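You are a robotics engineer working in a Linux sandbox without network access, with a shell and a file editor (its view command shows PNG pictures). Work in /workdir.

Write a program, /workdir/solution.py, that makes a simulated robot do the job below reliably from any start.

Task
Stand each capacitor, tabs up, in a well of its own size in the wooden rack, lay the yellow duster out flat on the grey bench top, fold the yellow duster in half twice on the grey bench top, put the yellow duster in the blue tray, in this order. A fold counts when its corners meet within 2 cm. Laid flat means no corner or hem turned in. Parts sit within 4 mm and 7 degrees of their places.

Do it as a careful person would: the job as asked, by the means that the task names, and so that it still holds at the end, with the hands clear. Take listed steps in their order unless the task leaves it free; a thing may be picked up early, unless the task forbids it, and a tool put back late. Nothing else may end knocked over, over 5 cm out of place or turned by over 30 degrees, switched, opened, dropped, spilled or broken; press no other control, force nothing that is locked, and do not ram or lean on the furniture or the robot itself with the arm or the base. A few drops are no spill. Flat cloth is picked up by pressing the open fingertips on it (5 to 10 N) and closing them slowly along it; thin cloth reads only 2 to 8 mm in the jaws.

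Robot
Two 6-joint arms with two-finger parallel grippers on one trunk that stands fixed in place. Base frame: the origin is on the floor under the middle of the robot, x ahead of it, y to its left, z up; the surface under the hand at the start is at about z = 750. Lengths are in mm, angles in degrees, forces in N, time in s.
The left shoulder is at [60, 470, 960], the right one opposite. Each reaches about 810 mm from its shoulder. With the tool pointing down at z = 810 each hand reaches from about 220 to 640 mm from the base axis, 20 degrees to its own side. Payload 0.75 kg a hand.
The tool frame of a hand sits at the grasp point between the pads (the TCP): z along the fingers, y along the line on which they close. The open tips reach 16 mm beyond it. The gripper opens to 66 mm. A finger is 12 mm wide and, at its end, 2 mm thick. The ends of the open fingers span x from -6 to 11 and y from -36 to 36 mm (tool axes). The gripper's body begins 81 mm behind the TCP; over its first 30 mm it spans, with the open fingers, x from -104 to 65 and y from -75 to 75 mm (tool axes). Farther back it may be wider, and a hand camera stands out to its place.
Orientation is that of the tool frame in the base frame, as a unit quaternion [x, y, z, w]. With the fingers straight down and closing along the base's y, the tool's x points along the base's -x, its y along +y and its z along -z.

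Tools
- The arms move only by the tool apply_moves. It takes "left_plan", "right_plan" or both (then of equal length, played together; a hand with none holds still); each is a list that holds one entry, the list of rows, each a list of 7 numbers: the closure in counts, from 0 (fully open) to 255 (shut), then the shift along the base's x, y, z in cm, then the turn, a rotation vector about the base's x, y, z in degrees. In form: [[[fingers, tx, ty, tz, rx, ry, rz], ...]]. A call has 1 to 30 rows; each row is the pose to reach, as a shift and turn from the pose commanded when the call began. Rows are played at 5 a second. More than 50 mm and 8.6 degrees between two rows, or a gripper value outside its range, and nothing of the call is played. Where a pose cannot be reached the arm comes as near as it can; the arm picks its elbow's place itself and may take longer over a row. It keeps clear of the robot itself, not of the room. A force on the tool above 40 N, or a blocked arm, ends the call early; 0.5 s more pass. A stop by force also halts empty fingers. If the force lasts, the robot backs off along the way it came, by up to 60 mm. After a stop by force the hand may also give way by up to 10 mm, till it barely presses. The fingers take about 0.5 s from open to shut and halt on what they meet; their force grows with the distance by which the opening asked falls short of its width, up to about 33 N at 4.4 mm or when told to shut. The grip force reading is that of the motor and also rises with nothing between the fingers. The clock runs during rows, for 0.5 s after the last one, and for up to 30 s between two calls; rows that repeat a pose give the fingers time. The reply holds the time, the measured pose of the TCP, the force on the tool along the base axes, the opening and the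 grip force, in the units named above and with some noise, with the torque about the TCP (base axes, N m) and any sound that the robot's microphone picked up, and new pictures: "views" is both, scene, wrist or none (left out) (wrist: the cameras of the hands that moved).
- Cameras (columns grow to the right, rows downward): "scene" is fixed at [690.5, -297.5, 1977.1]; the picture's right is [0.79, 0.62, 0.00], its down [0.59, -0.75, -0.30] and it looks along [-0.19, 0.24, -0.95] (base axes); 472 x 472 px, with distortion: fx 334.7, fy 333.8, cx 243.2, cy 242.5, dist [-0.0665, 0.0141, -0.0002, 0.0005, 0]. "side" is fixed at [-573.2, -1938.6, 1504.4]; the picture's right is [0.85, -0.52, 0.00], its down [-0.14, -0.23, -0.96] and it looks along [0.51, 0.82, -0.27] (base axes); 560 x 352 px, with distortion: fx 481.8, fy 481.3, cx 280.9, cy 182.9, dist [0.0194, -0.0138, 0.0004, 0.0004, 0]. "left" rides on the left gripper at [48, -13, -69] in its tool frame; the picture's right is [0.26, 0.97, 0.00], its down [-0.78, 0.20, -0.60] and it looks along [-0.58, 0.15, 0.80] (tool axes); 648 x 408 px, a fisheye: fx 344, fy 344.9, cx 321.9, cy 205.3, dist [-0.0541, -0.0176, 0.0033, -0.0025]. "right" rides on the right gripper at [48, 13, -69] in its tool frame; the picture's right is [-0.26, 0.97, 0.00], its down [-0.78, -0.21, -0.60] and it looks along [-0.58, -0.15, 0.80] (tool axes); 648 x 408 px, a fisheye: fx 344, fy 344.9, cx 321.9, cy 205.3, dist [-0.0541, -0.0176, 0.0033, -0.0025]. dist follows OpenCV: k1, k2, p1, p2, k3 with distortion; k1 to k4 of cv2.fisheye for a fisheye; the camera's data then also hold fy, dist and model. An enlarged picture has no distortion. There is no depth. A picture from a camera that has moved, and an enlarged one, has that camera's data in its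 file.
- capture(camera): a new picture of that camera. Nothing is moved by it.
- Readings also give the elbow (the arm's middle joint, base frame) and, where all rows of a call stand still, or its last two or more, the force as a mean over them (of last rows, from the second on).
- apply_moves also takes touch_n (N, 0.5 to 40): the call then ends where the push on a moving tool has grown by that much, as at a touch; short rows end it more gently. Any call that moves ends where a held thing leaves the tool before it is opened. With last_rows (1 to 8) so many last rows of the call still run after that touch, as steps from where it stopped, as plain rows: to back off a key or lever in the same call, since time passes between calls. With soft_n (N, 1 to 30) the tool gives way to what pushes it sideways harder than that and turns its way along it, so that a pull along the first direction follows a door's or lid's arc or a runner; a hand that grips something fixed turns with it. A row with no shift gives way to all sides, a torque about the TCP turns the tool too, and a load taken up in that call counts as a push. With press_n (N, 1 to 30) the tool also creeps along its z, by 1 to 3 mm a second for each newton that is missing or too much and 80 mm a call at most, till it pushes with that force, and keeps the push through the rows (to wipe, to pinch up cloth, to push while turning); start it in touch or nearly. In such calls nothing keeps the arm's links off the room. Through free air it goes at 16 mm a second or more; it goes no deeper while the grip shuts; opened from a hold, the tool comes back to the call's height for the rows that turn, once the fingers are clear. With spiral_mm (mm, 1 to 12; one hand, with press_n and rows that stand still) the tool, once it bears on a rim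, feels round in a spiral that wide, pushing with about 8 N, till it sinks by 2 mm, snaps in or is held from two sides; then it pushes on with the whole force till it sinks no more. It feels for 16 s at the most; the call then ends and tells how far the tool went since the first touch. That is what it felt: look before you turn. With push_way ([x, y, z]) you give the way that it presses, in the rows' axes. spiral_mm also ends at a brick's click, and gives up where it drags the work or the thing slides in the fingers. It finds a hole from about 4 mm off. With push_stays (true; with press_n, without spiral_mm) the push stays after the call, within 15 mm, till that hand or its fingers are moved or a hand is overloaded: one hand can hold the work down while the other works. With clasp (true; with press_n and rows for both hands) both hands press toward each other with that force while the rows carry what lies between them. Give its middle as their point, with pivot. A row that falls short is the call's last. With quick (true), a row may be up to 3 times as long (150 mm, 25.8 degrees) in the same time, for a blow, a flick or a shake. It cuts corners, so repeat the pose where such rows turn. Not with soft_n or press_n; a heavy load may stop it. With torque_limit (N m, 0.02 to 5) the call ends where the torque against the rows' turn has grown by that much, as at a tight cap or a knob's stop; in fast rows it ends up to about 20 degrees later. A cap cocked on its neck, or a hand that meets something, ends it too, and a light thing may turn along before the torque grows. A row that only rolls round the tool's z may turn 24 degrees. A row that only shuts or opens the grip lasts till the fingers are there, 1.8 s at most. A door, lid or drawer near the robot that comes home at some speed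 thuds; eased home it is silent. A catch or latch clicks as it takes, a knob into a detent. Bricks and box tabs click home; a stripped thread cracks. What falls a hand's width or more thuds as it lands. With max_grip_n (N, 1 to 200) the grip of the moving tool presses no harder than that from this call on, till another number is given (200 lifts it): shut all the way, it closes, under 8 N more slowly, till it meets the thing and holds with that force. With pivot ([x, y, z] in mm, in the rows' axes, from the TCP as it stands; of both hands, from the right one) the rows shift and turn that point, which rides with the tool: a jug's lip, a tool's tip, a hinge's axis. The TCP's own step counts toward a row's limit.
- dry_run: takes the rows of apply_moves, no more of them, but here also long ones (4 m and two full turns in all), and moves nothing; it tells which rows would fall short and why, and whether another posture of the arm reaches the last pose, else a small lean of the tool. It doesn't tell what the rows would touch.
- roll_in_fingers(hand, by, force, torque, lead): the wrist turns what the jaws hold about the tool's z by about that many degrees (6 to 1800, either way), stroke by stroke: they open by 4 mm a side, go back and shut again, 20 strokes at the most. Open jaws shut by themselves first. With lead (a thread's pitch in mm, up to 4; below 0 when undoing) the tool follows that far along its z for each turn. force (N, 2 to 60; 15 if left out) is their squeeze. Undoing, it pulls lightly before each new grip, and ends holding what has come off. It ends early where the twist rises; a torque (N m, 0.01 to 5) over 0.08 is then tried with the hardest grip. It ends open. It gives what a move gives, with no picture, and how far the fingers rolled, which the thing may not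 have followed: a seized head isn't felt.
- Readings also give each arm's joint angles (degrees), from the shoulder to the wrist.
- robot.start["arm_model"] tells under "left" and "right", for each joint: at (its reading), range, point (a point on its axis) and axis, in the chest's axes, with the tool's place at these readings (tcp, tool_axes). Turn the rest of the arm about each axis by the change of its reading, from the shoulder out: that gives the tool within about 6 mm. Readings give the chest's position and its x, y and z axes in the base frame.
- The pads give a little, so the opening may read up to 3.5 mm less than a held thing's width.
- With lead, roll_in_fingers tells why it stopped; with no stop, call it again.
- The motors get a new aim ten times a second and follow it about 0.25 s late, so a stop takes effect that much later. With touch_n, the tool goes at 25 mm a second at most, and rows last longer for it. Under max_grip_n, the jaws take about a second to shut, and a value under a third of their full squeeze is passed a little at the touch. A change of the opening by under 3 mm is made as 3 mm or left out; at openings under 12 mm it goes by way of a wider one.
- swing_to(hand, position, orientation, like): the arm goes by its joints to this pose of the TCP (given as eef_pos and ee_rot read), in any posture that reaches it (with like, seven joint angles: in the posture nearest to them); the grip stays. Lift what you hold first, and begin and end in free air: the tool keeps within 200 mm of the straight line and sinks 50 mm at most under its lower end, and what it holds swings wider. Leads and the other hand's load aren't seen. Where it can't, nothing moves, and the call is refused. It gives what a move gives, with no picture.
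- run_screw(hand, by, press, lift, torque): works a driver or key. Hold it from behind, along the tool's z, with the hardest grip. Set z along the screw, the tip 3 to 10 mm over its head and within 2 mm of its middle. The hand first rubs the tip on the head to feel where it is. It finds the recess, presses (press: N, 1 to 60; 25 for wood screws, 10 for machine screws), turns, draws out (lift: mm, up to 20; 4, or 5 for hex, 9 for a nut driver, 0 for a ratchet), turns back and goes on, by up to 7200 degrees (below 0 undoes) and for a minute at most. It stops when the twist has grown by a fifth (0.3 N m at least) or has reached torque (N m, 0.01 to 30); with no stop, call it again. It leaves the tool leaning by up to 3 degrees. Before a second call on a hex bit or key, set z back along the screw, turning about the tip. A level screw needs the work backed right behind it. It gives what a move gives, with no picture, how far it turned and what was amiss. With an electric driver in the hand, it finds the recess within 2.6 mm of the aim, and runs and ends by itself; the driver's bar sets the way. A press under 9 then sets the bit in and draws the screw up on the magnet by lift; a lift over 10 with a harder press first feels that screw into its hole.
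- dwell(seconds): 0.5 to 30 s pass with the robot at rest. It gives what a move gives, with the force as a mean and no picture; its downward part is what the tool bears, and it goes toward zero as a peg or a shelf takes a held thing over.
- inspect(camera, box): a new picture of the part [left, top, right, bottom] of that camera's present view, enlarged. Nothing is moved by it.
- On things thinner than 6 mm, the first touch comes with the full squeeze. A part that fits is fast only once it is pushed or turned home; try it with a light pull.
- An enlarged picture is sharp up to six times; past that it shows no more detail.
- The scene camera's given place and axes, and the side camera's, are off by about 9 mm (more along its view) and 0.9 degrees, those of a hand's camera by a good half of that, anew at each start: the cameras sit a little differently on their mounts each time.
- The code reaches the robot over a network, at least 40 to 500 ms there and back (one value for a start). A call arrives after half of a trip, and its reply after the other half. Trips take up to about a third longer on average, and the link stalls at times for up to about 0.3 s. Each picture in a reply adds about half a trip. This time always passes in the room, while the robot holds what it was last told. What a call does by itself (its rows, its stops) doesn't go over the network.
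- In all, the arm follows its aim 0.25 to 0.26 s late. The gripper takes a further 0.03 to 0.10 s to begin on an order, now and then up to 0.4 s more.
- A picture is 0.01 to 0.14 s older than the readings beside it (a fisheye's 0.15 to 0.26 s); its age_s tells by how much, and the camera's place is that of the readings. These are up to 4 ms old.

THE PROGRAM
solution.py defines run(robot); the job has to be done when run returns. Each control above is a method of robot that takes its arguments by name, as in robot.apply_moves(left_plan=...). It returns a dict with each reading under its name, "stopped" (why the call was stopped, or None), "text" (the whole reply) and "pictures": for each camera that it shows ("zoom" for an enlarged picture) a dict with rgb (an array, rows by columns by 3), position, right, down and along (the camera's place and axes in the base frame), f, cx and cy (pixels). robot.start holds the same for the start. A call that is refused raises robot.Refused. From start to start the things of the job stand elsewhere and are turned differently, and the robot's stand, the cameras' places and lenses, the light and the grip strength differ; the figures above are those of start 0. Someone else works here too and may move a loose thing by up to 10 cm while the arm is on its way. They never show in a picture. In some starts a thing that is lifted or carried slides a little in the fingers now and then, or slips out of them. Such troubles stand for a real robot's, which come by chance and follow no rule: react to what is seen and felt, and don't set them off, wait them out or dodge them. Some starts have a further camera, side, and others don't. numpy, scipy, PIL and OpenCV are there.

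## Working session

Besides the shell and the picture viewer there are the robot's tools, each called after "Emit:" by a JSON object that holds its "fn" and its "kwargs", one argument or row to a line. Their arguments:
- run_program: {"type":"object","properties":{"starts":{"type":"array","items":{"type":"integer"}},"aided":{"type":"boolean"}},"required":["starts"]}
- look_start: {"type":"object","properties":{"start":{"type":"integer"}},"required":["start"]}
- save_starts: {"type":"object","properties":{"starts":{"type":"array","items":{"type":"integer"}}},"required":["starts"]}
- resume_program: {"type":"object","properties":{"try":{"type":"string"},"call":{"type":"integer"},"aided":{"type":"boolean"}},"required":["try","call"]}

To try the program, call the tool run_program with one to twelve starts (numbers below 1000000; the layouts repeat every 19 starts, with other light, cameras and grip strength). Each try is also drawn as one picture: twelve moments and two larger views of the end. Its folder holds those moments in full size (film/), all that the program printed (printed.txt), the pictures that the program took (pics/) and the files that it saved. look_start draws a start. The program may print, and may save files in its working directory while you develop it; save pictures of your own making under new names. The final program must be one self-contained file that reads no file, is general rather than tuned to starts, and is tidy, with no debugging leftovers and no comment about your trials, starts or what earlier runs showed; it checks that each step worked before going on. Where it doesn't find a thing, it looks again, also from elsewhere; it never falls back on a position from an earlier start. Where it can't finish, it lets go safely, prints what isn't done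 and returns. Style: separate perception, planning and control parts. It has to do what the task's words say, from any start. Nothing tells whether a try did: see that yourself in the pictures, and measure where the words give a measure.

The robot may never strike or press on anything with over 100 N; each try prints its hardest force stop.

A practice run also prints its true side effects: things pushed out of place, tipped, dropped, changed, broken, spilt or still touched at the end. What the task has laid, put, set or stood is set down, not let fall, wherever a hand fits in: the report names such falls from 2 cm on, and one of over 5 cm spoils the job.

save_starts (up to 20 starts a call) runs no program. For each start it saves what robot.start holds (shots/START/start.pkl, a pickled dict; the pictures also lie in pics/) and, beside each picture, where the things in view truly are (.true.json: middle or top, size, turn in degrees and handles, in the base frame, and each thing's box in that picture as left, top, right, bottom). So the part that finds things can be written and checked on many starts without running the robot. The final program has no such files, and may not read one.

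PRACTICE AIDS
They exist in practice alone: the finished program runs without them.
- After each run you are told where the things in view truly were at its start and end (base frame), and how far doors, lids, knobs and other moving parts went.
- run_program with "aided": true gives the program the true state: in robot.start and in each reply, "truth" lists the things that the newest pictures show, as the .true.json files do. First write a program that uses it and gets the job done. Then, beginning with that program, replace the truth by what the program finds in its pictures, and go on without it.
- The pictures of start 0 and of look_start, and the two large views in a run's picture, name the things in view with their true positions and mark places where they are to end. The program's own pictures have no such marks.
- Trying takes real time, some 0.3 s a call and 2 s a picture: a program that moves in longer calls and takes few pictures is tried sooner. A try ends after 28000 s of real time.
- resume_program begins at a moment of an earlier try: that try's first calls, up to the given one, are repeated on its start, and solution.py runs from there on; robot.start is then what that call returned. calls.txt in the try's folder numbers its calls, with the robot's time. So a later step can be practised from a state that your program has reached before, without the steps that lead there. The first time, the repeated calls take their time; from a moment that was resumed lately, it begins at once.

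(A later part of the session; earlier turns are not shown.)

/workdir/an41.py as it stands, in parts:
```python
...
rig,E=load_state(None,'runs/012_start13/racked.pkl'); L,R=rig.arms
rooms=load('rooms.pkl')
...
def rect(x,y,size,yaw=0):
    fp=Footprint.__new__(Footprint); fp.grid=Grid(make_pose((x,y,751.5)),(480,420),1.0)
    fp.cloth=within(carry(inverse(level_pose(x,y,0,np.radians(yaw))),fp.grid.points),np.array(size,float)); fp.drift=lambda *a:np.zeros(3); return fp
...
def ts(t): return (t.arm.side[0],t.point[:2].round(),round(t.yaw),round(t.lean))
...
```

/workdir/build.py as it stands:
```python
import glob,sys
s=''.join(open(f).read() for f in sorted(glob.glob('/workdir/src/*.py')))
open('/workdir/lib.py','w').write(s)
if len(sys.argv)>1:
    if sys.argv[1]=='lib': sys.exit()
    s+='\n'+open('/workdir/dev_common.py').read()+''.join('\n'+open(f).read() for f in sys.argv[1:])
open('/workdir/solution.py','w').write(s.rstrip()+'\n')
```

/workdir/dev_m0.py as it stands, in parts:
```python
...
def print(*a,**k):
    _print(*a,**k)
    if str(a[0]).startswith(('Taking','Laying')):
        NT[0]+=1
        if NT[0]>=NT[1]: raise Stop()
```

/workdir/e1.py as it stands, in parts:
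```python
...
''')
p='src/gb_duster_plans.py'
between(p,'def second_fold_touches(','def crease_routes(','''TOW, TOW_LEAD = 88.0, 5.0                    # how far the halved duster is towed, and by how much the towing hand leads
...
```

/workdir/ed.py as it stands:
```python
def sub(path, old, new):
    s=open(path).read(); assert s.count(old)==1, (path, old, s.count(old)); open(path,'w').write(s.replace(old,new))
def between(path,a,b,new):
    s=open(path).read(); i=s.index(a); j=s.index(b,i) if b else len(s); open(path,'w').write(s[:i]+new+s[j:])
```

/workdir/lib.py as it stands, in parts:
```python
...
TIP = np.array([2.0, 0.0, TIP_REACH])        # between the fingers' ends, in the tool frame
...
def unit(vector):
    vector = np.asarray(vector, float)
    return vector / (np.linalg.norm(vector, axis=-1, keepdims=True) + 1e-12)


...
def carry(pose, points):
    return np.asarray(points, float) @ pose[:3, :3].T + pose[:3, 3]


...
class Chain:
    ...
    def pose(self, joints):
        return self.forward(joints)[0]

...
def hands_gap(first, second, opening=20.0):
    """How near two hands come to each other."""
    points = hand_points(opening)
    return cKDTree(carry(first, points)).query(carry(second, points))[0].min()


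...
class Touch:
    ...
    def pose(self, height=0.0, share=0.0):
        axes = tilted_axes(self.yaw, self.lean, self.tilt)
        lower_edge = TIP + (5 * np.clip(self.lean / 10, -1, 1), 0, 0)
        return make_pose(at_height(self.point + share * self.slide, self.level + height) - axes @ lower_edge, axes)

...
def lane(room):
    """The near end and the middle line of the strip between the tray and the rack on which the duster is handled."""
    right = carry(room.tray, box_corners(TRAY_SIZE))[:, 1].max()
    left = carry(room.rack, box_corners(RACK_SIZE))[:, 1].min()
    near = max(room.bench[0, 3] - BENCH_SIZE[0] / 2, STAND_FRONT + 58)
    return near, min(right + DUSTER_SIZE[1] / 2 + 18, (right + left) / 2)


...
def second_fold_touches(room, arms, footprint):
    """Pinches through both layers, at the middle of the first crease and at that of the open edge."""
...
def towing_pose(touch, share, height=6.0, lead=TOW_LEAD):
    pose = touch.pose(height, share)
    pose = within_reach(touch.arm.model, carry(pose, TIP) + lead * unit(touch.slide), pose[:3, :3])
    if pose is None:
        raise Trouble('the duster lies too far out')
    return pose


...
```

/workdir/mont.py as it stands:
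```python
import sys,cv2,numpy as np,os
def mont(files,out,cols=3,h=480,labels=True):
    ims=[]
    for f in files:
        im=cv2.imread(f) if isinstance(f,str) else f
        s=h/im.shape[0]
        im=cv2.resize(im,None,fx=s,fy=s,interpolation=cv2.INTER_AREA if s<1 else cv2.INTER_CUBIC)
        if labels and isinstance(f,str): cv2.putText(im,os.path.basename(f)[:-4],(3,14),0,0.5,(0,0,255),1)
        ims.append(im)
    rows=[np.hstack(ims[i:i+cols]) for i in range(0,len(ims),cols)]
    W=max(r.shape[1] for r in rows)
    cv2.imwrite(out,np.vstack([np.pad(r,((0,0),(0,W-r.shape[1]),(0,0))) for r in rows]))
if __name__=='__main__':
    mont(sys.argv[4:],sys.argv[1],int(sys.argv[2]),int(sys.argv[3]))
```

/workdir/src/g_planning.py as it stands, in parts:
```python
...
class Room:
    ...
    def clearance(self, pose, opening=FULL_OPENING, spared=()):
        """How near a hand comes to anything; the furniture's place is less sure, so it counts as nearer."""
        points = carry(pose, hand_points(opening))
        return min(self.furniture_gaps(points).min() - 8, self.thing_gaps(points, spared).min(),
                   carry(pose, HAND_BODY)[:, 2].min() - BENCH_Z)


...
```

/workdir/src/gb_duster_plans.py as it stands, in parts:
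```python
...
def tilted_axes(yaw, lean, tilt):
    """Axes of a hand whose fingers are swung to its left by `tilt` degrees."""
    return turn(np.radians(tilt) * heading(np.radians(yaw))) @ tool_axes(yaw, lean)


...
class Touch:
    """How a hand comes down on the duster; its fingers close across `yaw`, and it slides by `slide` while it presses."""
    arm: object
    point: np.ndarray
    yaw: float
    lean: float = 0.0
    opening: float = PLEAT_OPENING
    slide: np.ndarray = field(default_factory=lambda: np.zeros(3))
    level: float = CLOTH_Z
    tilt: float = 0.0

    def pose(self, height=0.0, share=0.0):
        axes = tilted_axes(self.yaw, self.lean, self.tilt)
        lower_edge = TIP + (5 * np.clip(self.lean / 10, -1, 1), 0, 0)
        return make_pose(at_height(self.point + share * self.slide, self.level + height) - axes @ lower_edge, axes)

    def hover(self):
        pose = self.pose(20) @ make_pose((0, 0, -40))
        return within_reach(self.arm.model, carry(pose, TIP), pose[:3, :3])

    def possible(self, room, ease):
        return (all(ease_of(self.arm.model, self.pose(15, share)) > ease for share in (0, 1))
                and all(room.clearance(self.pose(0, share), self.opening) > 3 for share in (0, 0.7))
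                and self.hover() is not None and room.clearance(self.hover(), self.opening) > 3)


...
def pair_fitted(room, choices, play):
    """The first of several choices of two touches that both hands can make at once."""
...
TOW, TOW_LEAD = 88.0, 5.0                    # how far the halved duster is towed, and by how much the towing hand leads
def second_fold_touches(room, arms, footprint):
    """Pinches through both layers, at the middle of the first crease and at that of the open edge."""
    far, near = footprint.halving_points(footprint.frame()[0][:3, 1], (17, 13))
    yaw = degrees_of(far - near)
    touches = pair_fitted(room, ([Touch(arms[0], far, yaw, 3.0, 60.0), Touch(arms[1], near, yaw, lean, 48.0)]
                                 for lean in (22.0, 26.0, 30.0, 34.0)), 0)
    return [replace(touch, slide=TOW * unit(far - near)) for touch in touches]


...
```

```bash
cd /workdir && cat dev_m0.py dev_m8.py an41.py; python3 build.py lib; python3 an41.py f 2>&1 | tail -40
```

```text
def begin(robot,path):
    global SPY,rig,room,L,R,E
    rig,E=load_state(robot,'/workdir/runs/'+path+'.pkl'); SPY=rig.robot; room=E['room']; L,R=rig.arms
    for a in rig.arms: a.guessed=getattr(a,'guessed',False)
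    return rig
def gauge():
    if 'T' not in E:
        rig.overview(); rk=SPY.truth['wooden capacitor rack']; tr=SPY.truth['blue tray']
        a=np.array(rk['centre'][:2])-tr['centre'][:2]; b=room.rack[:2,3]-room.tray[:2,3]
        dy=bearing(b)-bearing(a); E['T']=level_pose(*room.rack[:2,3],0,dy)@inverse(level_pose(*rk['centre'][:2],0,0)); print('gauge',pose_change(E['T']))
    return E['T']
def tc(new=False):
    if new: SPY.capture(camera='scene')
    return carry(E['T'],np.array(SPY.truth['yellow duster']['own_corners']))
def I(x): return np.round(np.asarray(x,float)).astype(int).tolist()
def hands(): return f"L{I(L.tip)} {L.opening} R{I(R.tip)} {R.opening}"
def save(name): save_state(rig,name,**E)
def snap(tag):
    near,mid=lane(room); rig.overview(at_height(np.array([near+190,mid])+circle(290,8)[0][:,:2],750.)); print('   *',tag,'call',SPY.before+len(SPY.log),I(tc()),hands())
def tstr(t): return None if t is None else f"{t.arm.side} {I(t.point[:2])} yaw {t.yaw:.0f} lean {t.lean:.0f}"
FMT.update(look_at_duster=lambda r,a:f"area {r.area/1e3:.1f} frame {I(r.frame()[1])} "+' '.join(f"{I(c.point[:2])}/{c.likeness:.2f}/{c.blunt:.0f}" for c in r.corners())+f" truth {I(tc())} spread {spread(tc())}",
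  first_touch=lambda r,a:tstr(r),apex_touch=lambda r,a:tstr(r),far_corner_touches=lambda r,a:r and [tstr(t) for t in r],
  lowest_grips=lambda r,a:[(I(p),y) for p,y in r],lowest_tip=lambda r,a:f"{I(r)} truth {I(tc()[tc()[:,2].argmin()])}",
  first_fold_touches=lambda r,a:[tstr(t) for t in r],second_fold_touches=lambda r,a:[tstr(t) for t in r],crease_touches=lambda r,a:tstr(r[0]),lies_flat=lambda r,a:r,lies_halved=lambda r,a:r,lies_quartered=lambda r,a:r,
  aim=lambda r,a:(r,[tstr(t) for t in a[1]]),follow_furniture=lambda r,a:(I(a[1].tray[:2,3]),I(a[1].rack[:2,3])))
for n in 'pinch_up hang_up take_lowest_corner hold_level raise_edge lay_away put_down open_pleats drag'.split(): FMT[n]=lambda r,a:hands()
_drift=Footprint.drift
def drift(s,*a):
    k=cv2.minMaxLoc; got=[]
    def m(c): got.append(k(c)[0]); return k(c)
    cv2.minMaxLoc=m
    try: r=_drift(s,*a)
    finally: cv2.minMaxLoc=k
    print('    drift',r,'cost %.3f'%got[0]); return r
Footprint.drift=drift
trace(*[n for n in FMT if n in globals()])

def spread(c): return round(max(np.linalg.norm(a-b) for a in c for b in c))
def hs(tag,ref=None):
    c=tc(True); t=np.zeros(3) if ref is None else ref.tip; d=c-t
    print('   #',tag,'x',I(d[:,0]),'y',I(d[:,1]),'z',I(d[:,2]),'spread',spread(c),L.opening,R.opening,'top',SPY.truth['yellow duster'].get('top',''))

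def after(n,fn):
    f=globals()[n]
    def g(*a,**k):
        r=f(*a,**k); fn(n,r,a); return r
    globals()[n]=g
NSAVE=[0]
def keep(n,r,a): NSAVE[0]+=1; save(f'{NSAVE[0]:02d}_{n}')
for n in ('lay_out_flat','fold_away','fold_rightward','take_by_short_edge'): after(n,keep)

class Stop(BaseException): pass
_print=print; NT=[0,2]
def print(*a,**k):
    _print(*a,**k)
    if str(a[0]).startswith(('Taking','Laying')):
        NT[0]+=1
        if NT[0]>=NT[1]: raise Stop()
def zoom(a,tag=''):
    v=rig.look(a,carry(a.pose,TIP)+30*box_corners(np.array([2.,2]))+5*UP+(-8,0,0)); save_view(v,f'z{SPY.before+len(SPY.log):04d}_{tag}.png')
C0=[None]
_sft=second_fold_touches
def second_fold_touches(*a):
    ts=_sft(*a); ts[1].point[1]=20.; C0[0]=tc(); return ts
def rep(n,r,a):
    c=C0[0]; o=np.argsort(c[:,1]); print('  ',n,hands(),'moved',I((tc(True)-c)[o,:2])); zoom(R,n)
after('gather',rep); after('gather_in_tow',rep)
_press=Rig.press
def press(s,*a):
    r=_press(s,*a); print('      press',a[1],hands(),r['stopped']); return r
Rig.press=press
after('carry_duster',lambda n,r,a:hs(n))
TWO_LAYERS=0
def run(robot):
    begin(robot,'066_start13/folded'); gauge()
    try:
        fold_rightward(rig,room); hs('FOLD2')
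        if spread(tc())<45: draw_into_tray(rig,room); hs('END')
    except Trouble as t: print('TROUBLE',t)
# dry run of the cloth plans with a fake robot that follows perfectly
from off import *
import lib
rig,E=load_state(None,'runs/012_start13/racked.pkl'); L,R=rig.arms
rooms=load('rooms.pkl')
class Fake(Rig):
    def know_command(s,a): pass
    def move(s,routes,speed=160,spin=36,free=True):
        arms=list(routes); timed=timed_rows([[a.pose]+list(routes[a]) for a in arms],speed,spin)
        tr=[a.joints_along(p) for a,p in zip(arms,timed)]
        s.t+=len(timed[0])*.2+.9
        for k in range(len(timed[0])):
            for a,t in zip(arms,tr): a.joints=t[k]
            for a in arms:
                c=s.room.clearance(a.pose,a.opening if a.closure<250 else 5)
                if c<s.worst[0]: s.worst=(round(c),s.tag,a.side,a.tip.round())
                pit=np.degrees(a.joints[4])
                if pit<s.pitch[0]: s.pitch=(round(pit),s.tag,a.side)
            g=hands_gap(L.pose,R.pose)
            if g<s.gap[0]: s.gap=(round(g),s.tag)
            if s.show and k%s.show==0: print('    ',s.tag,*[(a.tip.round(),a.pose[:3,2].round(2)) for a in s.arms],round(g))
    def press(s,routes,f,openings=None):
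        for a in routes:
            a.joints=a.joints_along(routes[a])[-1]
            if openings is not None: o=np.max(openings[-1]); a.closure=closure_for(o); a.opening=max(2,o)
        s.t+=2; return {'stopped':None}
    def grip(s,o,rows=1):
        for a in o: a.closure=closure_for(o[a]); a.opening=max(2,o[a])
rig.__class__=Fake; rig.show=0
def tag(t): rig.tag=t
def fake_view(rig,a):
    class V: position=(a.pose@a.model.seat)[:3,3]
    return V,None
lib.hand_view=fake_view
def rect(x,y,size,yaw=0):
    fp=Footprint.__new__(Footprint); fp.grid=Grid(make_pose((x,y,751.5)),(480,420),1.0)
    fp.cloth=within(carry(inverse(level_pose(x,y,0,np.radians(yaw))),fp.grid.points),np.array(size,float)); fp.drift=lambda *a:np.zeros(3); return fp
def start(room):
    rig.room=room; rig.worst=(99,); rig.gap=(999,); rig.pitch=(99,); rig.t=0
    for a in rig.arms: a.joints=a.model.joints_for(resting_pose(a.side)); a.closure=0; a.opening=66
def ts(t): return (t.arm.side[0],t.point[:2].round(),round(t.yaw),round(t.lean))
def dry(room,holder,keep=True,apex='near',PICK=1):
    start(room); near,mid=lane(room); dx=room.bench[0,3]-600
    tag('first'); t=any_touch(room,[holder],np.array([389+dx,125 if holder is L else 0,751.5]),40.)
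    hover(rig,[t]); pinch_up(rig,[t],7); tag('hang'); hang_up(rig,room,holder); tag('low')
    class Sil:
        def __init__(s,v,h,top): s.origin=v.position; s.left=np.cross(UP,unit(at_height(top-s.origin,0))); s.p=top+(20,10,-462)
        def tips(s,n): return unit(s.p-s.origin)[None]
        def section(s,p): return np.array([-1,1])*(20+PICK*s.left[1]*30)
    lib.Silhouette=Sil
    take_lowest_corner(rig,room,holder); print('   yaw',round(degrees_of(rig.other(holder).pose[:3,2])),end=' '); tag('diag')
    class FP:
        follows=lambda *a:0; drift=lambda *a:np.zeros(3)
        def corners(s):
            k=holder if apex=='near' else rig.other(holder); p=at_height(k.tip+(195,-k.sign*125,0),751.5); a=unit(at_height(k.tip-p,0))
            return [Corner(p,np.array([a,square_to(a,np.array([0,-k.sign,0.]))]),1,0)]
    lib.look_at_duster=lambda *a:FP()
    t,fp=lay_from_diagonal(rig,room,holder,holder if keep else None)
    tag('apex'); release(rig,t.arm)
    if not keep: release(rig,rig.other(t.arm)); stand_back(rig,rig.other(t.arm))
    aim(rig,[t],fp); pinch_up(rig,[t],7)
    if keep:
        lib.look_afresh=lambda *a:(stand_back(rig),rect(near+200,mid,DUSTER_SIZE))[1]
        tag('raise'); raise_edge(rig,room); tag('lay'); lay_away(rig,room); tag('back'); stand_back(rig)
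    else: tag('down'); put_down(rig,room)
    return ts(t),rig.worst,rig.gap,rig.pitch,round(rig.t)
def folds(room,yaw=0):
    start(room); near,mid=lane(room); out=[]
    def see(fp): lib.look_afresh=lambda *a:(stand_back(rig),fp)[1]; return fp
    lib.lies_flat=lambda fp:True; lib.TWO_LAYERS=0
    fp=see(rect(near+208,mid,DUSTER_SIZE,yaw)); out+=map(ts,first_fold_touches(room,rig.arms,fp))
    tag('f1'); fold_away(rig,room)
    fp=see(rect(372,mid,(198,298),yaw)); out+=map(ts,second_fold_touches(room,rig.arms,fp))
    tag('f2'); fold_rightward(rig,room)
    fps=[rect(372,mid+35,(200,150),yaw),rect(*room.tray[:2,3]+(0,90),(200,150),yaw),rect(*room.tray[:2,3]+(0,90),(200,150),yaw),rect(*room.tray[:2,3],(200,150),yaw)]
    lib.look_afresh=lambda *a:(stand_back(rig),fps.pop(0))[1]
    tag('tray'); rig.room=room.with_open_tray(); draw_into_tray(rig,room)
    return out,rig.worst,rig.gap,rig.pitch,round(rig.t)
if __name__=='__main__':
  if 'f' in sys.argv:
    for s in range(19):
        try: print(s,*folds(rooms[s]))
        except Trouble as e: print(s,'TROUBLE',rig.tag,e)
  else:
   for s,args in [(s,(L,)) for s in (13,1,11,15)]+[(s,a) for s in (1,11) for a in ((R,),(L,False,'far',-1),(L,False),(R,True,'near',-1))]:
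    try: print(s,args[0].side,args[1:],*dry(rooms[s],*args))
    except Trouble as e: print(s,args[0].side,args[1:],'TROUBLE',rig.tag,e)
0 [('l', array([ 468.,  163.]), -90, 6), ('r', array([ 468., -103.]), 90, 12), ('l', array([ 453.,   30.]), 0, 6), ('r', array([ 287.,   30.]), 0, 19)] (6, 'f1', 'left', array([ 453.,  159.,  802.])) (2, 'f2') (24, 'f2', 'right') 112
1 [('l', array([ 468.,  163.]), -90, -21), ('r', array([ 468., -103.]), 90, 12), ('l', array([ 453.,   30.]), 0, 6), ('r', array([ 287.,   30.]), 0, 19)] (2, 'f1', 'left', array([ 463.,  163.,  769.])) (2, 'f2') (24, 'f2', 'right') 112
2 [('l', array([ 444.,  163.]), -90, 12), ('r', array([ 444., -103.]), 90, 12), ('l', array([ 453.,   30.]), 0, 6), ('r', array([ 287.,   30.]), 0, 19)] (4, 'f2', 'right', array([289.,  -0., 768.])) (2, 'f2') (24, 'f2', 'right') 111
3 [('l', array([ 468.,  163.]), -90, 12), ('r', array([ 468., -103.]), 90, 12), ('l', array([ 453.,   30.]), 0, 6), ('r', array([ 287.,   30.]), 0, 19)] (8, 'f2', 'right', array([289.,  -0., 768.])) (2, 'f2') (24, 'f2', 'right') 112
4 [('l', array([ 468.,  163.]), -90, 12), ('r', array([ 468., -103.]), 90, 12), ('l', array([ 453.,   30.]), 0, 6), ('r', array([ 287.,   30.]), 0, 19)] (8, 'f2', 'right', array([289.,  -0., 768.])) (2, 'f2') (24, 'f2', 'right') 112
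5 [('l', array([ 468.,  158.]), -90, 12), ('r', array([ 468., -108.]), 90, 12), ('l', array([ 453.,   25.]), 0, 9), ('r', array([ 287.,   25.]), 0, 19)] (6, 'f2', 'right', array([288.,  -8., 774.])) (3, 'f2') (23, 'f2', 'right') 112
6 [('l', array([ 468.,  163.]), -90, 12), ('r', array([ 468., -103.]), 90, 12), ('l', array([ 453.,   30.]), 0, 6), ('r', array([ 287.,   30.]), 0, 19)] (8, 'f2', 'right', array([289.,  -0., 768.])) (2, 'f2') (24, 'f2', 'right') 112
7 [('l', array([ 468.,  163.]), -90, 12), ('r', array([ 468., -103.]), 90, 12), ('l', array([ 453.,   30.]), 0, 6), ('r', array([ 287.,   30.]), 0, 19)] (8, 'f2', 'right', array([289.,  -0., 768.])) (2, 'f2') (24, 'f2', 'right') 112
8 [('l', array([ 444.,  163.]), -90, 12), ('r', array([ 444., -103.]), 90, 12), ('l', array([ 453.,   30.]), 0, 6), ('r', array([ 287.,   30.]), 0, 19)] (4, 'f2', 'right', array([289.,  -0., 768.])) (2, 'f2') (24, 'f2', 'right') 111
9 [('l', array([ 468.,  163.]), -90, 12), ('r', array([ 468., -103.]), 90, 12), ('l', array([ 453.,   30.]), 0, 6), ('r', array([ 287.,   30.]), 0, 19)] (8, 'f2', 'right', array([289.,  -0., 768.])) (2, 'f2') (24, 'f2', 'right') 112
10 [('l', array([ 444.,  163.]), -90, 12), ('r', array([ 444., -103.]), 90, 12), ('l', array([ 453.,   30.]), 0, 6), ('r', array([ 287.,   30.]), 0, 19)] (4, 'f2', 'right', array([289.,  -0., 768.])) (2, 'f2') (24, 'f2', 'right') 111
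11 [('l', array([ 444.,  163.]), -90, 12), ('r', array([ 444., -103.]), 90, 12), ('l', array([ 453.,   30.]), 0, 6), ('r', array([ 287.,   30.]), 0, 19)] (4, 'f2', 'right', array([289.,  -0., 768.])) (2, 'f2') (24, 'f2', 'right') 111
12 [('l', array([ 468.,  163.]), -90, 12), ('r', array([ 468., -103.]), 90, 12), ('l', array([ 453.,   30.]), 0, 6), ('r', array([ 287.,   30.]), 0, 19)] (6, 'f1', 'left', array([ 453.,  158.,  783.])) (2, 'f2') (24, 'f2', 'right') 112
13 [('l', array([ 468.,  163.]), -90, 12), ('r', array([ 468., -103.]), 90, 12), ('l', array([ 453.,   30.]), 0, 6), ('r', array([ 287.,   30.]), 0, 19)] (8, 'f2', 'right', array([289.,  -0., 768.])) (2, 'f2') (24, 'f2', 'right') 112
14 [('l', array([ 468.,  158.]), -90, 12), ('r', array([ 468., -108.]), 90, 12), ('l', array([ 453.,   25.]), 0, 9), ('r', array([ 287.,   25.]), 0, 19)] (7, 'f2', 'right', array([288.,  -7., 774.])) (3, 'f2') (23, 'f2', 'right') 112
15 [('l', array([ 468.,  163.]), -90, 12), ('r', array([ 468., -103.]), 90, 12), ('l', array([ 453.,   30.]), 0, 6), ('r', array([ 287.,   30.]), 0, 19)] (8, 'f2', 'right', array([289.,  -0., 768.])) (2, 'f2') (24, 'f2', 'right') 112
16 [('l', array([ 444.,  163.]), -90, 12), ('r', array([ 444., -103.]), 90, 12), ('l', array([ 453.,   30.]), 0, 6), ('r', array([ 287.,   30.]), 0, 19)] (4, 'f2', 'right', array([289.,  -0., 768.])) (2, 'f2') (24, 'f2', 'right') 111
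17 [('l', array([ 444.,  163.]), -90, 12), ('r', array([ 444., -103.]), 90, 12), ('l', array([ 453.,   30.]), 0, 6), ('r', array([ 287.,   30.]), 0, 19)] (4, 'f2', 'right', array([289.,  -0., 768.])) (2, 'f2') (24, 'f2', 'right') 111
18 [('l', array([ 444.,  163.]), -90, 12), ('r', array([ 444., -103.]), 90, 12), ('l', array([ 453.,   30.]), 0, 6), ('r', array([ 287.,   30.]), 0, 19)] (4, 'f2', 'right', array([289.,  -0., 768.])) (2, 'f2') (24, 'f2', 'right') 111
```

```bash
cd /workdir && cat > an75.py <<'E'
from an41 import *
for s in (13,5):
    room=rooms[s]; near,mid=lane(room)
    fp=rect(372,mid,(198,298),0)
    c,e=second_fold_touches(room,rig.arms,fp)
    print(ts(c),ts(e))
    for share in np.linspace(0,1,6):
        p=towing_pose(c,share)
        print(round(share,1),carry(p,TIP).round(),np.degrees(np.arcsin(p[:2,2])).round(),[ (l,round(hands_gap(p,replace(e,lean=l).pose(0,share))),round(room.clearance(replace(e,lean=l).pose(0,share),30))) for l in (19,22,25,28,31,34)])
E
python3 an75.py; grep -n "def ease_of" -A14 src/g_planning.py; grep -n "def hand_points" -B12 -A22 src/g_planning.py; cat runs/094_start13/printed.txt | head -60
```

```text
('l', array([ 453.,   30.]), 0, 6) ('r', array([ 287.,   30.]), 0, 19)
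0.0 [ 461.   30.  758.] [ 6.  0.] [(19, 25, 8), (22, 32, 2), (25, 40, -3), (28, 47, -7), (31, 55, -11), (34, 63, -14)]
0.2 [ 479.   30.  758.] [10. -4.] [(19, 24, 25), (22, 30, 19), (25, 37, 14), (28, 44, 10), (31, 51, 7), (34, 59, 3)]
0.4 [ 496.   30.  758.] [12. -6.] [(19, 21, 42), (22, 27, 36), (25, 33, 32), (28, 40, 28), (31, 47, 24), (34, 54, 21)]
0.6 [ 514.   30.  758.] [15. -8.] [(19, 16, 49), (22, 21, 44), (25, 27, 40), (28, 34, 36), (31, 40, 31), (34, 47, 26)]
0.8 [ 531.   30.  758.] [ 17. -10.] [(19, 10, 49), (22, 16, 44), (25, 22, 40), (28, 28, 36), (31, 33, 31), (34, 40, 26)]
1.0 [ 549.   30.  758.] [ 19. -12.] [(19, 3, 49), (22, 8, 44), (25, 14, 40), (28, 20, 36), (31, 25, 31), (34, 32, 26)]
('l', array([ 453.,   25.]), 0, 9) ('r', array([ 287.,   25.]), 0, 19)
0.0 [ 462.   25.  758.] [ 9.  0.] [(19, 26, 8), (22, 33, 2), (25, 40, -3), (28, 47, -7), (31, 55, -11), (34, 62, -14)]
0.2 [ 480.   25.  758.] [11. -2.] [(19, 26, 25), (22, 32, 19), (25, 39, 14), (28, 45, 10), (31, 52, 7), (34, 60, 3)]
0.4 [ 498.   25.  758.] [13. -4.] [(19, 21, 42), (22, 27, 36), (25, 33, 32), (28, 39, 28), (31, 46, 24), (34, 53, 21)]
0.6 [ 515.   25.  758.] [18. -8.] [(19, 10, 49), (22, 14, 44), (25, 21, 40), (28, 27, 36), (31, 33, 31), (34, 40, 26)]
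0.8 [ 533.   25.  758.] [ 20. -10.] [(19, 2, 49), (22, 10, 44), (25, 16, 40), (28, 20, 36), (31, 26, 31), (34, 33, 26)]
1.0 [ 550.   25.  758.] [ 22. -12.] [(19, 4, 49), (22, 1, 44), (25, 8, 40), (28, 12, 36), (31, 18, 31), (34, 25, 26)]
111:def ease_of(model, pose):
112-    """How many degrees the arm is from a limit, from full stretch or from a straight wrist at this pose."""
113-    joints = model.joints_for(pose)
114-    if joints is None:
115-        return -1.0
116-    return float(np.degrees(min(model.chain.margin(joints), joints[2] - np.radians(12), joints[4] - np.radians(6))))
117-
118-
119-def viewing_pose(model, target, axes, distance, ahead=14.0):
120-    """The pose from which the hand's camera sees `target` so many degrees ahead of the fingers' direction."""
121-    way = np.array([-np.sin(np.radians(ahead)), 0.0, np.cos(np.radians(ahead))])
122-    return make_pose(target - axes @ (model.seat[:3, 3] * (1, 0, 1) + distance * way), axes)
123-
124-
125-# Yaw, lean, roll, the camera's distance, and how far ahead of the fingers the rack appears.
17-    """Points on the two fingers, in the tool frame."""
18-    depth, across, face, side = (part.ravel() for part in np.meshgrid(
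19-        [16, 8, 0, -10, -20, -32, -45, -60], np.linspace(-1, 1, 5), [0, 1], [-1, 1]))
20-    width, thickness = np.interp(depth, (-45, 16), (23, 7)), np.interp(depth, (-45, 16), (18, 3))
21-    return np.stack([2 + across * width, side * (opening / 2 + face * thickness), depth], 1)
22-
23-
24-HAND_BODY = np.vstack([box_surface(low, high, 18) for low, high in (
25-    ((-26, -76, -110), (26, 76, -64)), ((28, -34, -100), (68, 34, -55)),
26-    ((-116, -25, -140), (-60, 25, -84)), ((-42, -42, -225), (42, 42, -110)))])
27-
28-
29:def hand_points(opening):
30-    return np.vstack([finger_points(opening), HAND_BODY])
31-
32-
33-def distance_to_block(points, top, size, wall=np.inf):
34-    """From a block that stands on the bench, or from its walls; `top` is the pose of the middle of its upper face."""
35-    local = carry(inverse(top), points)
36-    across = outside(np.abs(local[:, :2]) - size[:2] / 2)
37-    return outside(np.c_[np.maximum(across, -wall - across), local[:, 2]])
38-
39-
40-@dataclass
41-class Room:
42-    """What is known of the things on the bench."""
43-    bench: np.ndarray = None
44-    card: np.ndarray = None
45-    tray: np.ndarray = None
46-    rack: np.ndarray = None
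47-    capacitors: list = field(default_factory=list)
48-    tray_wall: float = np.inf                # the tray counts as solid unless a hand is meant to go into it
49-
50-    @property
51-    def wall(self):
```

```bash
cd /workdir && python3 - <<'E'
from ed import *
p='src/gb_duster_plans.py'
sub(p,'''    """How a hand comes down on the duster; its fingers close across `yaw`, and it slides by `slide` while it presses."""''','''    """How a hand comes down on the duster; its fingers close across `yaw`.

    While it presses, it slides by `slide` and leans by `nod` degrees more.
    """''')
sub(p,'''    tilt: float = 0.0

    def pose(self, height=0.0, share=0.0):
        axes = tilted_axes(self.yaw, self.lean, self.tilt)''','''    tilt: float = 0.0
    nod: float = 0.0

    def pose(self, height=0.0, share=0.0):
        axes = tilted_axes(self.yaw, self.lean + share * self.nod, self.tilt)''')
sub(p,'''    touches = pair_fitted(room, ([Touch(arms[0], far, yaw, 3.0, 60.0), Touch(arms[1], near, yaw, lean, 48.0)]
                                 for lean in (22.0, 26.0, 30.0, 34.0)), 0)
    return [replace(touch, slide=TOW * unit(far - near)) for touch in touches]''','''    crease, edge = pair_fitted(room, ([Touch(arms[0], far, yaw, 3.0, 60.0), Touch(arms[1], near, yaw, lean, 48.0)]
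                                      for lean in (22.0, 26.0, 30.0, 34.0)), 0)
    slide = TOW * unit(far - near)
    return replace(crease, slide=slide), replace(edge, slide=slide, nod=max(0.0, 29.0 - edge.lean))''')
E
python3 build.py lib; python3 an41.py f 2>&1 | sed 's/array//g' | cut -c 110-; python3 build.py dev_m0.py dev_m8.py; ls runs/094_start13
```

```text
287.,   30.]), 0, 19)] (6, 'f1', 'left', ([ 453.,  159.,  802.])) (15, 'f2') (24, 'f2', 'right') 112
[ 287.,   30.]), 0, 19)] (2, 'f1', 'left', ([ 463.,  163.,  769.])) (14, 'f1') (24, 'f2', 'right') 112
 287.,   30.]), 0, 19)] (4, 'f2', 'right', ([289.,  -0., 768.])) (15, 'f2') (24, 'f2', 'right') 111
 287.,   30.]), 0, 19)] (8, 'f2', 'right', ([289.,  -0., 768.])) (15, 'f2') (24, 'f2', 'right') 112
 287.,   30.]), 0, 19)] (8, 'f2', 'right', ([289.,  -0., 768.])) (15, 'f2') (24, 'f2', 'right') 112
 287.,   25.]), 0, 19)] (6, 'f2', 'right', ([288.,  -8., 774.])) (8, 'f2') (23, 'f2', 'right') 112
 287.,   30.]), 0, 19)] (8, 'f2', 'right', ([289.,  -0., 768.])) (15, 'f2') (24, 'f2', 'right') 112
 287.,   30.]), 0, 19)] (8, 'f2', 'right', ([289.,  -0., 768.])) (15, 'f2') (24, 'f2', 'right') 112
 287.,   30.]), 0, 19)] (4, 'f2', 'right', ([289.,  -0., 768.])) (15, 'f2') (24, 'f2', 'right') 111
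 287.,   30.]), 0, 19)] (8, 'f2', 'right', ([289.,  -0., 768.])) (15, 'f2') (24, 'f2', 'right') 112
[ 287.,   30.]), 0, 19)] (4, 'f2', 'right', ([289.,  -0., 768.])) (15, 'f2') (24, 'f2', 'right') 111
[ 287.,   30.]), 0, 19)] (4, 'f2', 'right', ([289.,  -0., 768.])) (15, 'f2') (24, 'f2', 'right') 111
[ 287.,   30.]), 0, 19)] (6, 'f1', 'left', ([ 453.,  158.,  783.])) (15, 'f2') (24, 'f2', 'right') 112
[ 287.,   30.]), 0, 19)] (8, 'f2', 'right', ([289.,  -0., 768.])) (15, 'f2') (24, 'f2', 'right') 112
[ 287.,   25.]), 0, 19)] (7, 'f2', 'right', ([288.,  -7., 774.])) (8, 'f2') (23, 'f2', 'right') 112
[ 287.,   30.]), 0, 19)] (8, 'f2', 'right', ([289.,  -0., 768.])) (15, 'f2') (24, 'f2', 'right') 112
[ 287.,   30.]), 0, 19)] (4, 'f2', 'right', ([289.,  -0., 768.])) (15, 'f2') (24, 'f2', 'right') 111
[ 287.,   30.]), 0, 19)] (4, 'f2', 'right', ([289.,  -0., 768.])) (15, 'f2') (24, 'f2', 'right') 111
[ 287.,   30.]), 0, 19)] (4, 'f2', 'right', ([289.,  -0., 768.])) (15, 'f2') (24, 'f2', 'right') 111
calls.txt
film
film.png
log.txt
pics
printed.txt
solution.py
z0440_48.png
z0442_36.png
z0444_24.png
z0446_12.png
z0448_0.png
z0451_eased.png
z0453_up.png
z0458_again.png
z0464_d.png
```

Emit:
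{"fn": "resume_program", "kwargs": {
  "try": "runs/066_start13",
  "call": 426,
  "aided": true
}}

```text
start 13: the program ran to its end; ended at 717 s after 3 calls; force stops 0; side effects: none; picture: runs/095_start13/film.png
truly, at the start (base frame, mm): wooden capacitor rack middle [621.0, 366.0, 764.0], turned -72.0 degrees; blue capacitor middle [427.0, 353.0, 782.0], turned -123.0 degrees; blue capacitor middle [353.0, 551.0, 782.0], turned -109.0 degrees; white capacitor middle [352.0, 221.0, 785.0], turned -55.0 degrees; white capacitor middle [349.0, 462.0, 785.0], turned -62.0 degrees; silver capacitor middle [417.0, 456.0, 789.0], turned -81.0 degrees; silver capacitor middle [478.0, 445.0, 789.0], turned -80.0 degrees; black capacitor middle [476.0, 505.0, 793.0], turned -93.0 degrees; black capacitor middle [310.0, 282.0, 793.0], turned -96.0 degrees; yellow duster middle [431.0, 66.0, 768.0], its own corners [[517.0, 90.0, 751.0], [569.0, 37.0, 763.0], [298.0, 75.0, 752.0], [399.0, 164.0, 751.0]], 26% lying open; grey bench top top [600.0, 115.0, 750.0], turned 90.0 degrees; duster tray top [450.0, -250.0, 754.0], turned -90.0 degrees; blue tray middle [450.0, -250.0, 765.0], turned -90.0 degrees
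truly, at the end (base frame, mm): wooden capacitor rack middle [622.0, 366.0, 764.0], turned -72.0 degrees; blue capacitor middle [630.0, 461.0, 790.0], turned -113.0 degrees; blue capacitor middle [575.0, 443.0, 790.0], turned -139.0 degrees; white capacitor middle [592.0, 392.0, 793.0], turned -25.0 degrees; white capacitor middle [647.0, 409.0, 793.0], turned -52.0 degrees; silver capacitor middle [608.0, 337.0, 797.0], turned -89.0 degrees; silver capacitor middle [664.0, 354.0, 797.0], turned -111.0 degrees; black capacitor middle [682.0, 296.0, 801.0], turned -73.0 degrees; black capacitor middle [627.0, 278.0, 801.0], turned -117.0 degrees; yellow duster middle [377.0, 26.0, 752.0], its own corners [[281.0, -125.0, 752.0], [283.0, 169.0, 754.0], [294.0, 180.0, 753.0], [278.0, -115.0, 761.0]], 53% lying open; grey bench top top [600.0, 115.0, 750.0], turned 90.0 degrees; duster tray top [449.0, -251.0, 754.0], turned -90.0 degrees; blue tray middle [449.0, -251.0, 765.0], turned -90.0 degrees; wire brush middle [380.0, -750.0, 770.0], turned 160.0 degrees; steel motor plate middle [120.0, -750.0, 753.0], turned 90.0 degrees
```

```bash
cd /workdir; cat runs/095_start13/printed.txt; cat runs/095_start13/log.txt; cat runs/095_start13/calls.txt | tail -5
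```

```text
  follow_furniture call 428 t 715.8 ([451, -256], [624, 362])
  look_at_duster call 429 t 715.8 area 59.7 frame [200, 306] [475, -129]/0.80/2 [481, 165]/0.65/0 truth [[283, -129, 752], [285, 165, 754], [296, 176, 753], [280, -119, 761]] spread 305
  lies_halved call 429 t 715.8 False
TROUBLE its outline is not as it should be
425 714.1 s capture
426 714.4 s inspect
427 715.8 s apply_moves
428 716.0 s capture
429 716.4 s inspect
```

```bash
cd /workdir && sed -i 's/^TWO_LAYERS=0/TWO_LAYERS=0\nlies_halved=lambda fp:True/' dev_m8.py && python3 build.py dev_m0.py dev_m8.py
```

```text
(no output)
```

Emit:
{"fn": "resume_program", "kwargs": {
  "try": "runs/066_start13",
  "call": 426,
  "aided": true
}}

```text
start 13: the program ran to its end; ended at 795 s after 51 calls; force stops 0; side effects: none; picture: runs/096_start13/film.png
truly, at the start (base frame, mm): wooden capacitor rack middle [621.0, 366.0, 764.0], turned -72.0 degrees; blue capacitor middle [427.0, 353.0, 782.0], turned -123.0 degrees; blue capacitor middle [353.0, 551.0, 782.0], turned -109.0 degrees; white capacitor middle [352.0, 221.0, 785.0], turned -55.0 degrees; white capacitor middle [349.0, 462.0, 785.0], turned -62.0 degrees; silver capacitor middle [417.0, 456.0, 789.0], turned -81.0 degrees; silver capacitor middle [478.0, 445.0, 789.0], turned -80.0 degrees; black capacitor middle [476.0, 505.0, 793.0], turned -93.0 degrees; black capacitor middle [310.0, 282.0, 793.0], turned -96.0 degrees; yellow duster middle [431.0, 66.0, 768.0], its own corners [[517.0, 90.0, 751.0], [569.0, 37.0, 763.0], [298.0, 75.0, 752.0], [399.0, 164.0, 751.0]], 26% lying open; grey bench top top [600.0, 115.0, 750.0], turned 90.0 degrees; duster tray top [450.0, -250.0, 754.0],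 turned -90.0 degrees; blue tray middle [450.0, -250.0, 765.0], turned -90.0 degrees
truly, at the end (base frame, mm): wooden capacitor rack middle [622.0, 366.0, 764.0], turned -72.0 degrees; blue capacitor middle [630.0, 461.0, 790.0], turned -113.0 degrees; blue capacitor middle [575.0, 443.0, 790.0], turned -139.0 degrees; white capacitor middle [592.0, 392.0, 793.0], turned -25.0 degrees; white capacitor middle [647.0, 409.0, 793.0], turned -52.0 degrees; silver capacitor middle [608.0, 337.0, 797.0], turned -89.0 degrees; silver capacitor middle [664.0, 354.0, 797.0], turned -111.0 degrees; black capacitor middle [682.0, 296.0, 801.0], turned -73.0 degrees; black capacitor middle [627.0, 278.0, 801.0], turned -117.0 degrees; yellow duster middle [450.0, -259.0, 759.0], its own corners [[364.0, -172.0, 755.0], [368.0, -173.0, 761.0], [356.0, -195.0, 761.0], [361.0, -193.0, 755.0]], 27% lying open; grey bench top top [600.0, 115.0, 750.0], turned 90.0 degrees; duster tray top [449.0, -251.0, 754.0], turned -90.0 degrees; blue tray middle [449.0, -251.0, 765.0], turned -90.0 degrees; wire brush middle [380.0, -750.0, 770.0], turned 160.0 degrees; steel motor plate middle [120.0, -750.0, 753.0], turned 90.0 degrees
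```

```bash
cd /workdir; cat runs/096_start13/log.txt; ls runs/096_start13
```

```text
  follow_furniture call 428 t 715.8 ([451, -256], [624, 362])
  look_at_duster call 429 t 715.8 area 59.7 frame [200, 306] [475, -129]/0.81/2 [481, 165]/0.65/0 truth [[283, -129, 752], [285, 165, 754], [296, 176, 753], [280, -119, 761]] spread 305
  second_fold_touches call 429 t 715.8 ['left [462, 20] yaw -1 lean 12', 'right [296, 24] yaw -1 lean 22']
    drift [ 1.  0.  0.] cost 0.005
    drift [ 0.  0.  0.] cost 0.009
  aim call 432 t 721.3 (True, ['left [463, 20] yaw -1 lean 12', 'right [296, 20] yaw -1 lean 22'])
      press (11, 7) L[463, 18, 754] 60.2 R[300, 18, 754] 48.3 None
      press 11 L[462, 20, 754] 6.2 R[300, 18, 754] 48.1 None
      press 2 L[462, 20, 754] 5.7 R[300, 18, 754] 47.8 None
      press -1 L[467, 16, 760] 5.7 R[299, 18, 754] 47.8 None
   gather L[467, 16, 760] 5.7 R[299, 18, 754] 47.8 moved [[11, -1], [11, 0], [11, -2], [12, -5]]
      press (0, 7) L[554, 10, 765] 2.7 R[380, 16, 754] 2.7 None
      press 2 L[557, 13, 765] 2.7 R[386, 18, 755] 2.7 None
      press -1 L[559, 15, 765] 2.7 R[390, 19, 758] 2.7 None
   # carry_duster x [354, 368, 366, 356] y [-103, 148, 140, -87] z [752, 751, 754, 758] spread 251 2.7 2.7 top 
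   gather_in_tow L[554, 19, 766] 2.7 R[388, 19, 765] 2.7 moved [[71, 26], [76, 32], [83, -17], [70, -36]]
   # carry_duster x [274, 279, 281, 270] y [139, 157, 160, 132] z [770, 783, 779, 794] spread 34 3.0 2.4 top 
   # carry_duster x [278, 279, 271, 275] y [122, 114, 112, 94] z [751, 753, 754, 751] spread 28 2.7 2.4 top 
STATE 01_fold_rightward call 452 t 757.2 real 104
   # FOLD2 x [279, 279, 272, 275] y [123, 115, 115, 95] z [751, 753, 756, 751] spread 28 29.7 30.5 top 
  follow_furniture call 455 t 762.2 ([451, -256], [624, 362])
  look_at_duster call 456 t 762.2 area 30.3 frame [205, 156] [468, -22]/0.76/2 [281, -30]/0.34/2 truth [[279, 123, 751], [279, 115, 753], [272, 115, 756], [275, 95, 751]] spread 28
  lies_quartered call 456 t 762.2 True
  crease_touches call 456 t 762.2 right [372, -15] yaw 1 lean 5
    drift [ 4.  1.  0.] cost 0.018
  aim call 458 t 766.9 (True, ['right [376, -14] yaw 1 lean 5'])
      press 9 L[257, 499, 1022] 29.7 R[378, -16, 753] 32.9 None
      press 9 L[257, 499, 1022] 29.7 R[379, -19, 752] 15.1 stopped in row 4 (right hand): the held thing left the tool; the commanded pose is now the measured one
      press 9 L[257, 499, 1022] 29.7 R[380, -20, 752] 2.4 None
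      press 2 L[257, 499, 1022] 29.7 R[380, -18, 752] 2.2 None
      press -1 L[257, 499, 1022] 29.7 R[381, -12, 755] 2.2 None
   gather L[257, 499, 1022] 29.7 R[381, -12, 755] 2.2 moved [[-13, 246], [-11, 209], [-12, -55], [-28, -71]]
   # carry_duster x [270, 272, 268, 269] y [118, 112, 106, 91] z [751, 753, 755, 751] spread 27 29.7 1.9 top 
  pinch_up call 469 t 783.2 L[257, 499, 1022] 29.7 R[378, -13, 763] 1.9
   # carry_duster x [366, 370, 358, 363] y [-177, -177, -199, -197] z [755, 761, 761, 755] spread 25 29.7 1.9 top 
  follow_furniture call 475 t 794.5 ([451, -256], [624, 362])
  look_at_duster call 476 t 794.5 area 31.3 frame [200, 168] [542, -347]/0.86/1 [356, -338]/0.54/1 truth [[366, -176, 755], [370, -177, 761], [358, -199, 761], [363, -197, 755]] spread 25
  lies_quartered call 476 t 794.5 True
   # END x [366, 370, 358, 363] y [-176, -177, -199, -197] z [755, 761, 761, 755] spread 25 29.7 30.0 top 
01_fold_rightward.pkl
calls.txt
film
film.png
log.txt
pics
printed.txt
solution.py
z0439_gather.png
z0446_gather_in_tow.png
z0467_gather.png
```

```bash
cd /workdir && ls runs/096_start13/pics | tail -20; python3 mont.py v/a.png 3 420 runs/096_start13/z0439_gather.png runs/096_start13/z0446_gather_in_tow.png runs/096_start13/z0467_gather.png $(ls runs/096_start13/pics/*zoom.png | sed -n '1p;4p;6p')
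```

```text
506_scene.json
506_scene.png
507_zoom.json
507_zoom.png
509_right.json
509_right.png
517_scene.json
517_scene.png
518_zoom.json
518_zoom.png
520_scene.json
520_scene.png
522_scene.json
522_scene.png
526_scene.json
526_scene.png
527_zoom.json
527_zoom.png
528_scene.json
528_scene.png
```

View /workdir/v/a.png

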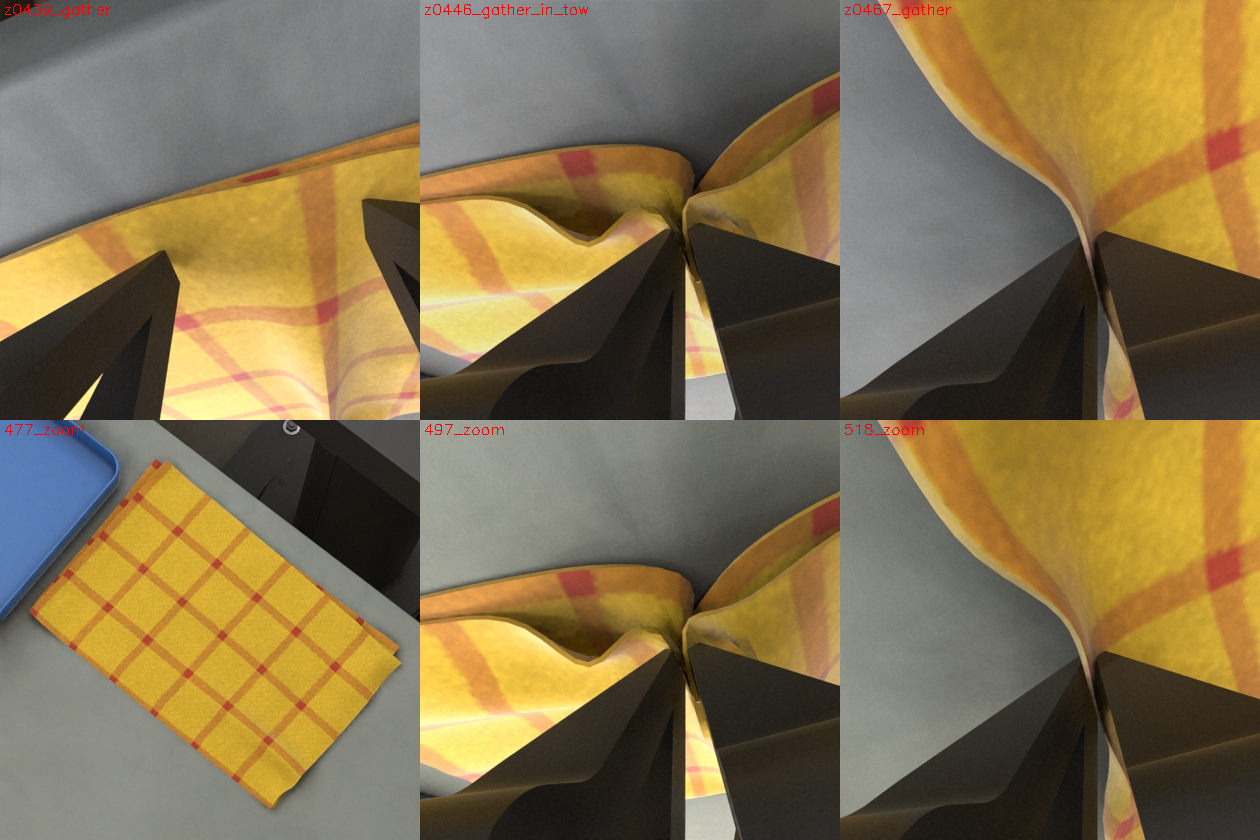

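```bash
cd /workdir && python3 mont.py v/a.png 3 520 runs/096_start13/pics/507_zoom.png runs/096_start13/pics/509_right.png runs/096_start13/pics/527_zoom.png; ls runs/096_start13/film; cat runs/096_start13/calls.txt | tail -55 | head -32
```

```text
00_714s.png
01_716s.png
02_744s.png
03_745s.png
04_750s.png
05_754s.png
06_762s.png
07_781s.png
08_783s.png
09_788s.png
10_795s.png
11_795s.png
423 709.0 s apply_moves
424 714.0 s apply_moves
425 714.1 s capture
426 714.4 s inspect
427 715.8 s apply_moves
428 716.0 s capture
429 716.4 s inspect
430 721.3 s apply_moves
431 721.4 s capture
432 721.7 s capture
433 724.2 s apply_moves
434 725.5 s apply_moves
435 732.8 s apply_moves
436 734.1 s apply_moves
437 735.4 s apply_moves
438 735.5 s capture
439 735.8 s inspect
440 740.0 s apply_moves
441 741.3 s apply_moves
442 742.6 s apply_moves
443 744.3 s apply_moves
444 744.5 s capture
445 744.7 s capture
446 745.0 s inspect
447 749.9 s apply_moves
448 750.0 s capture
449 753.9 s apply_moves
450 754.1 s capture
451 755.3 s apply_moves
452 757.2 s apply_moves
453 757.4 s capture
454 762.2 s apply_moves
```

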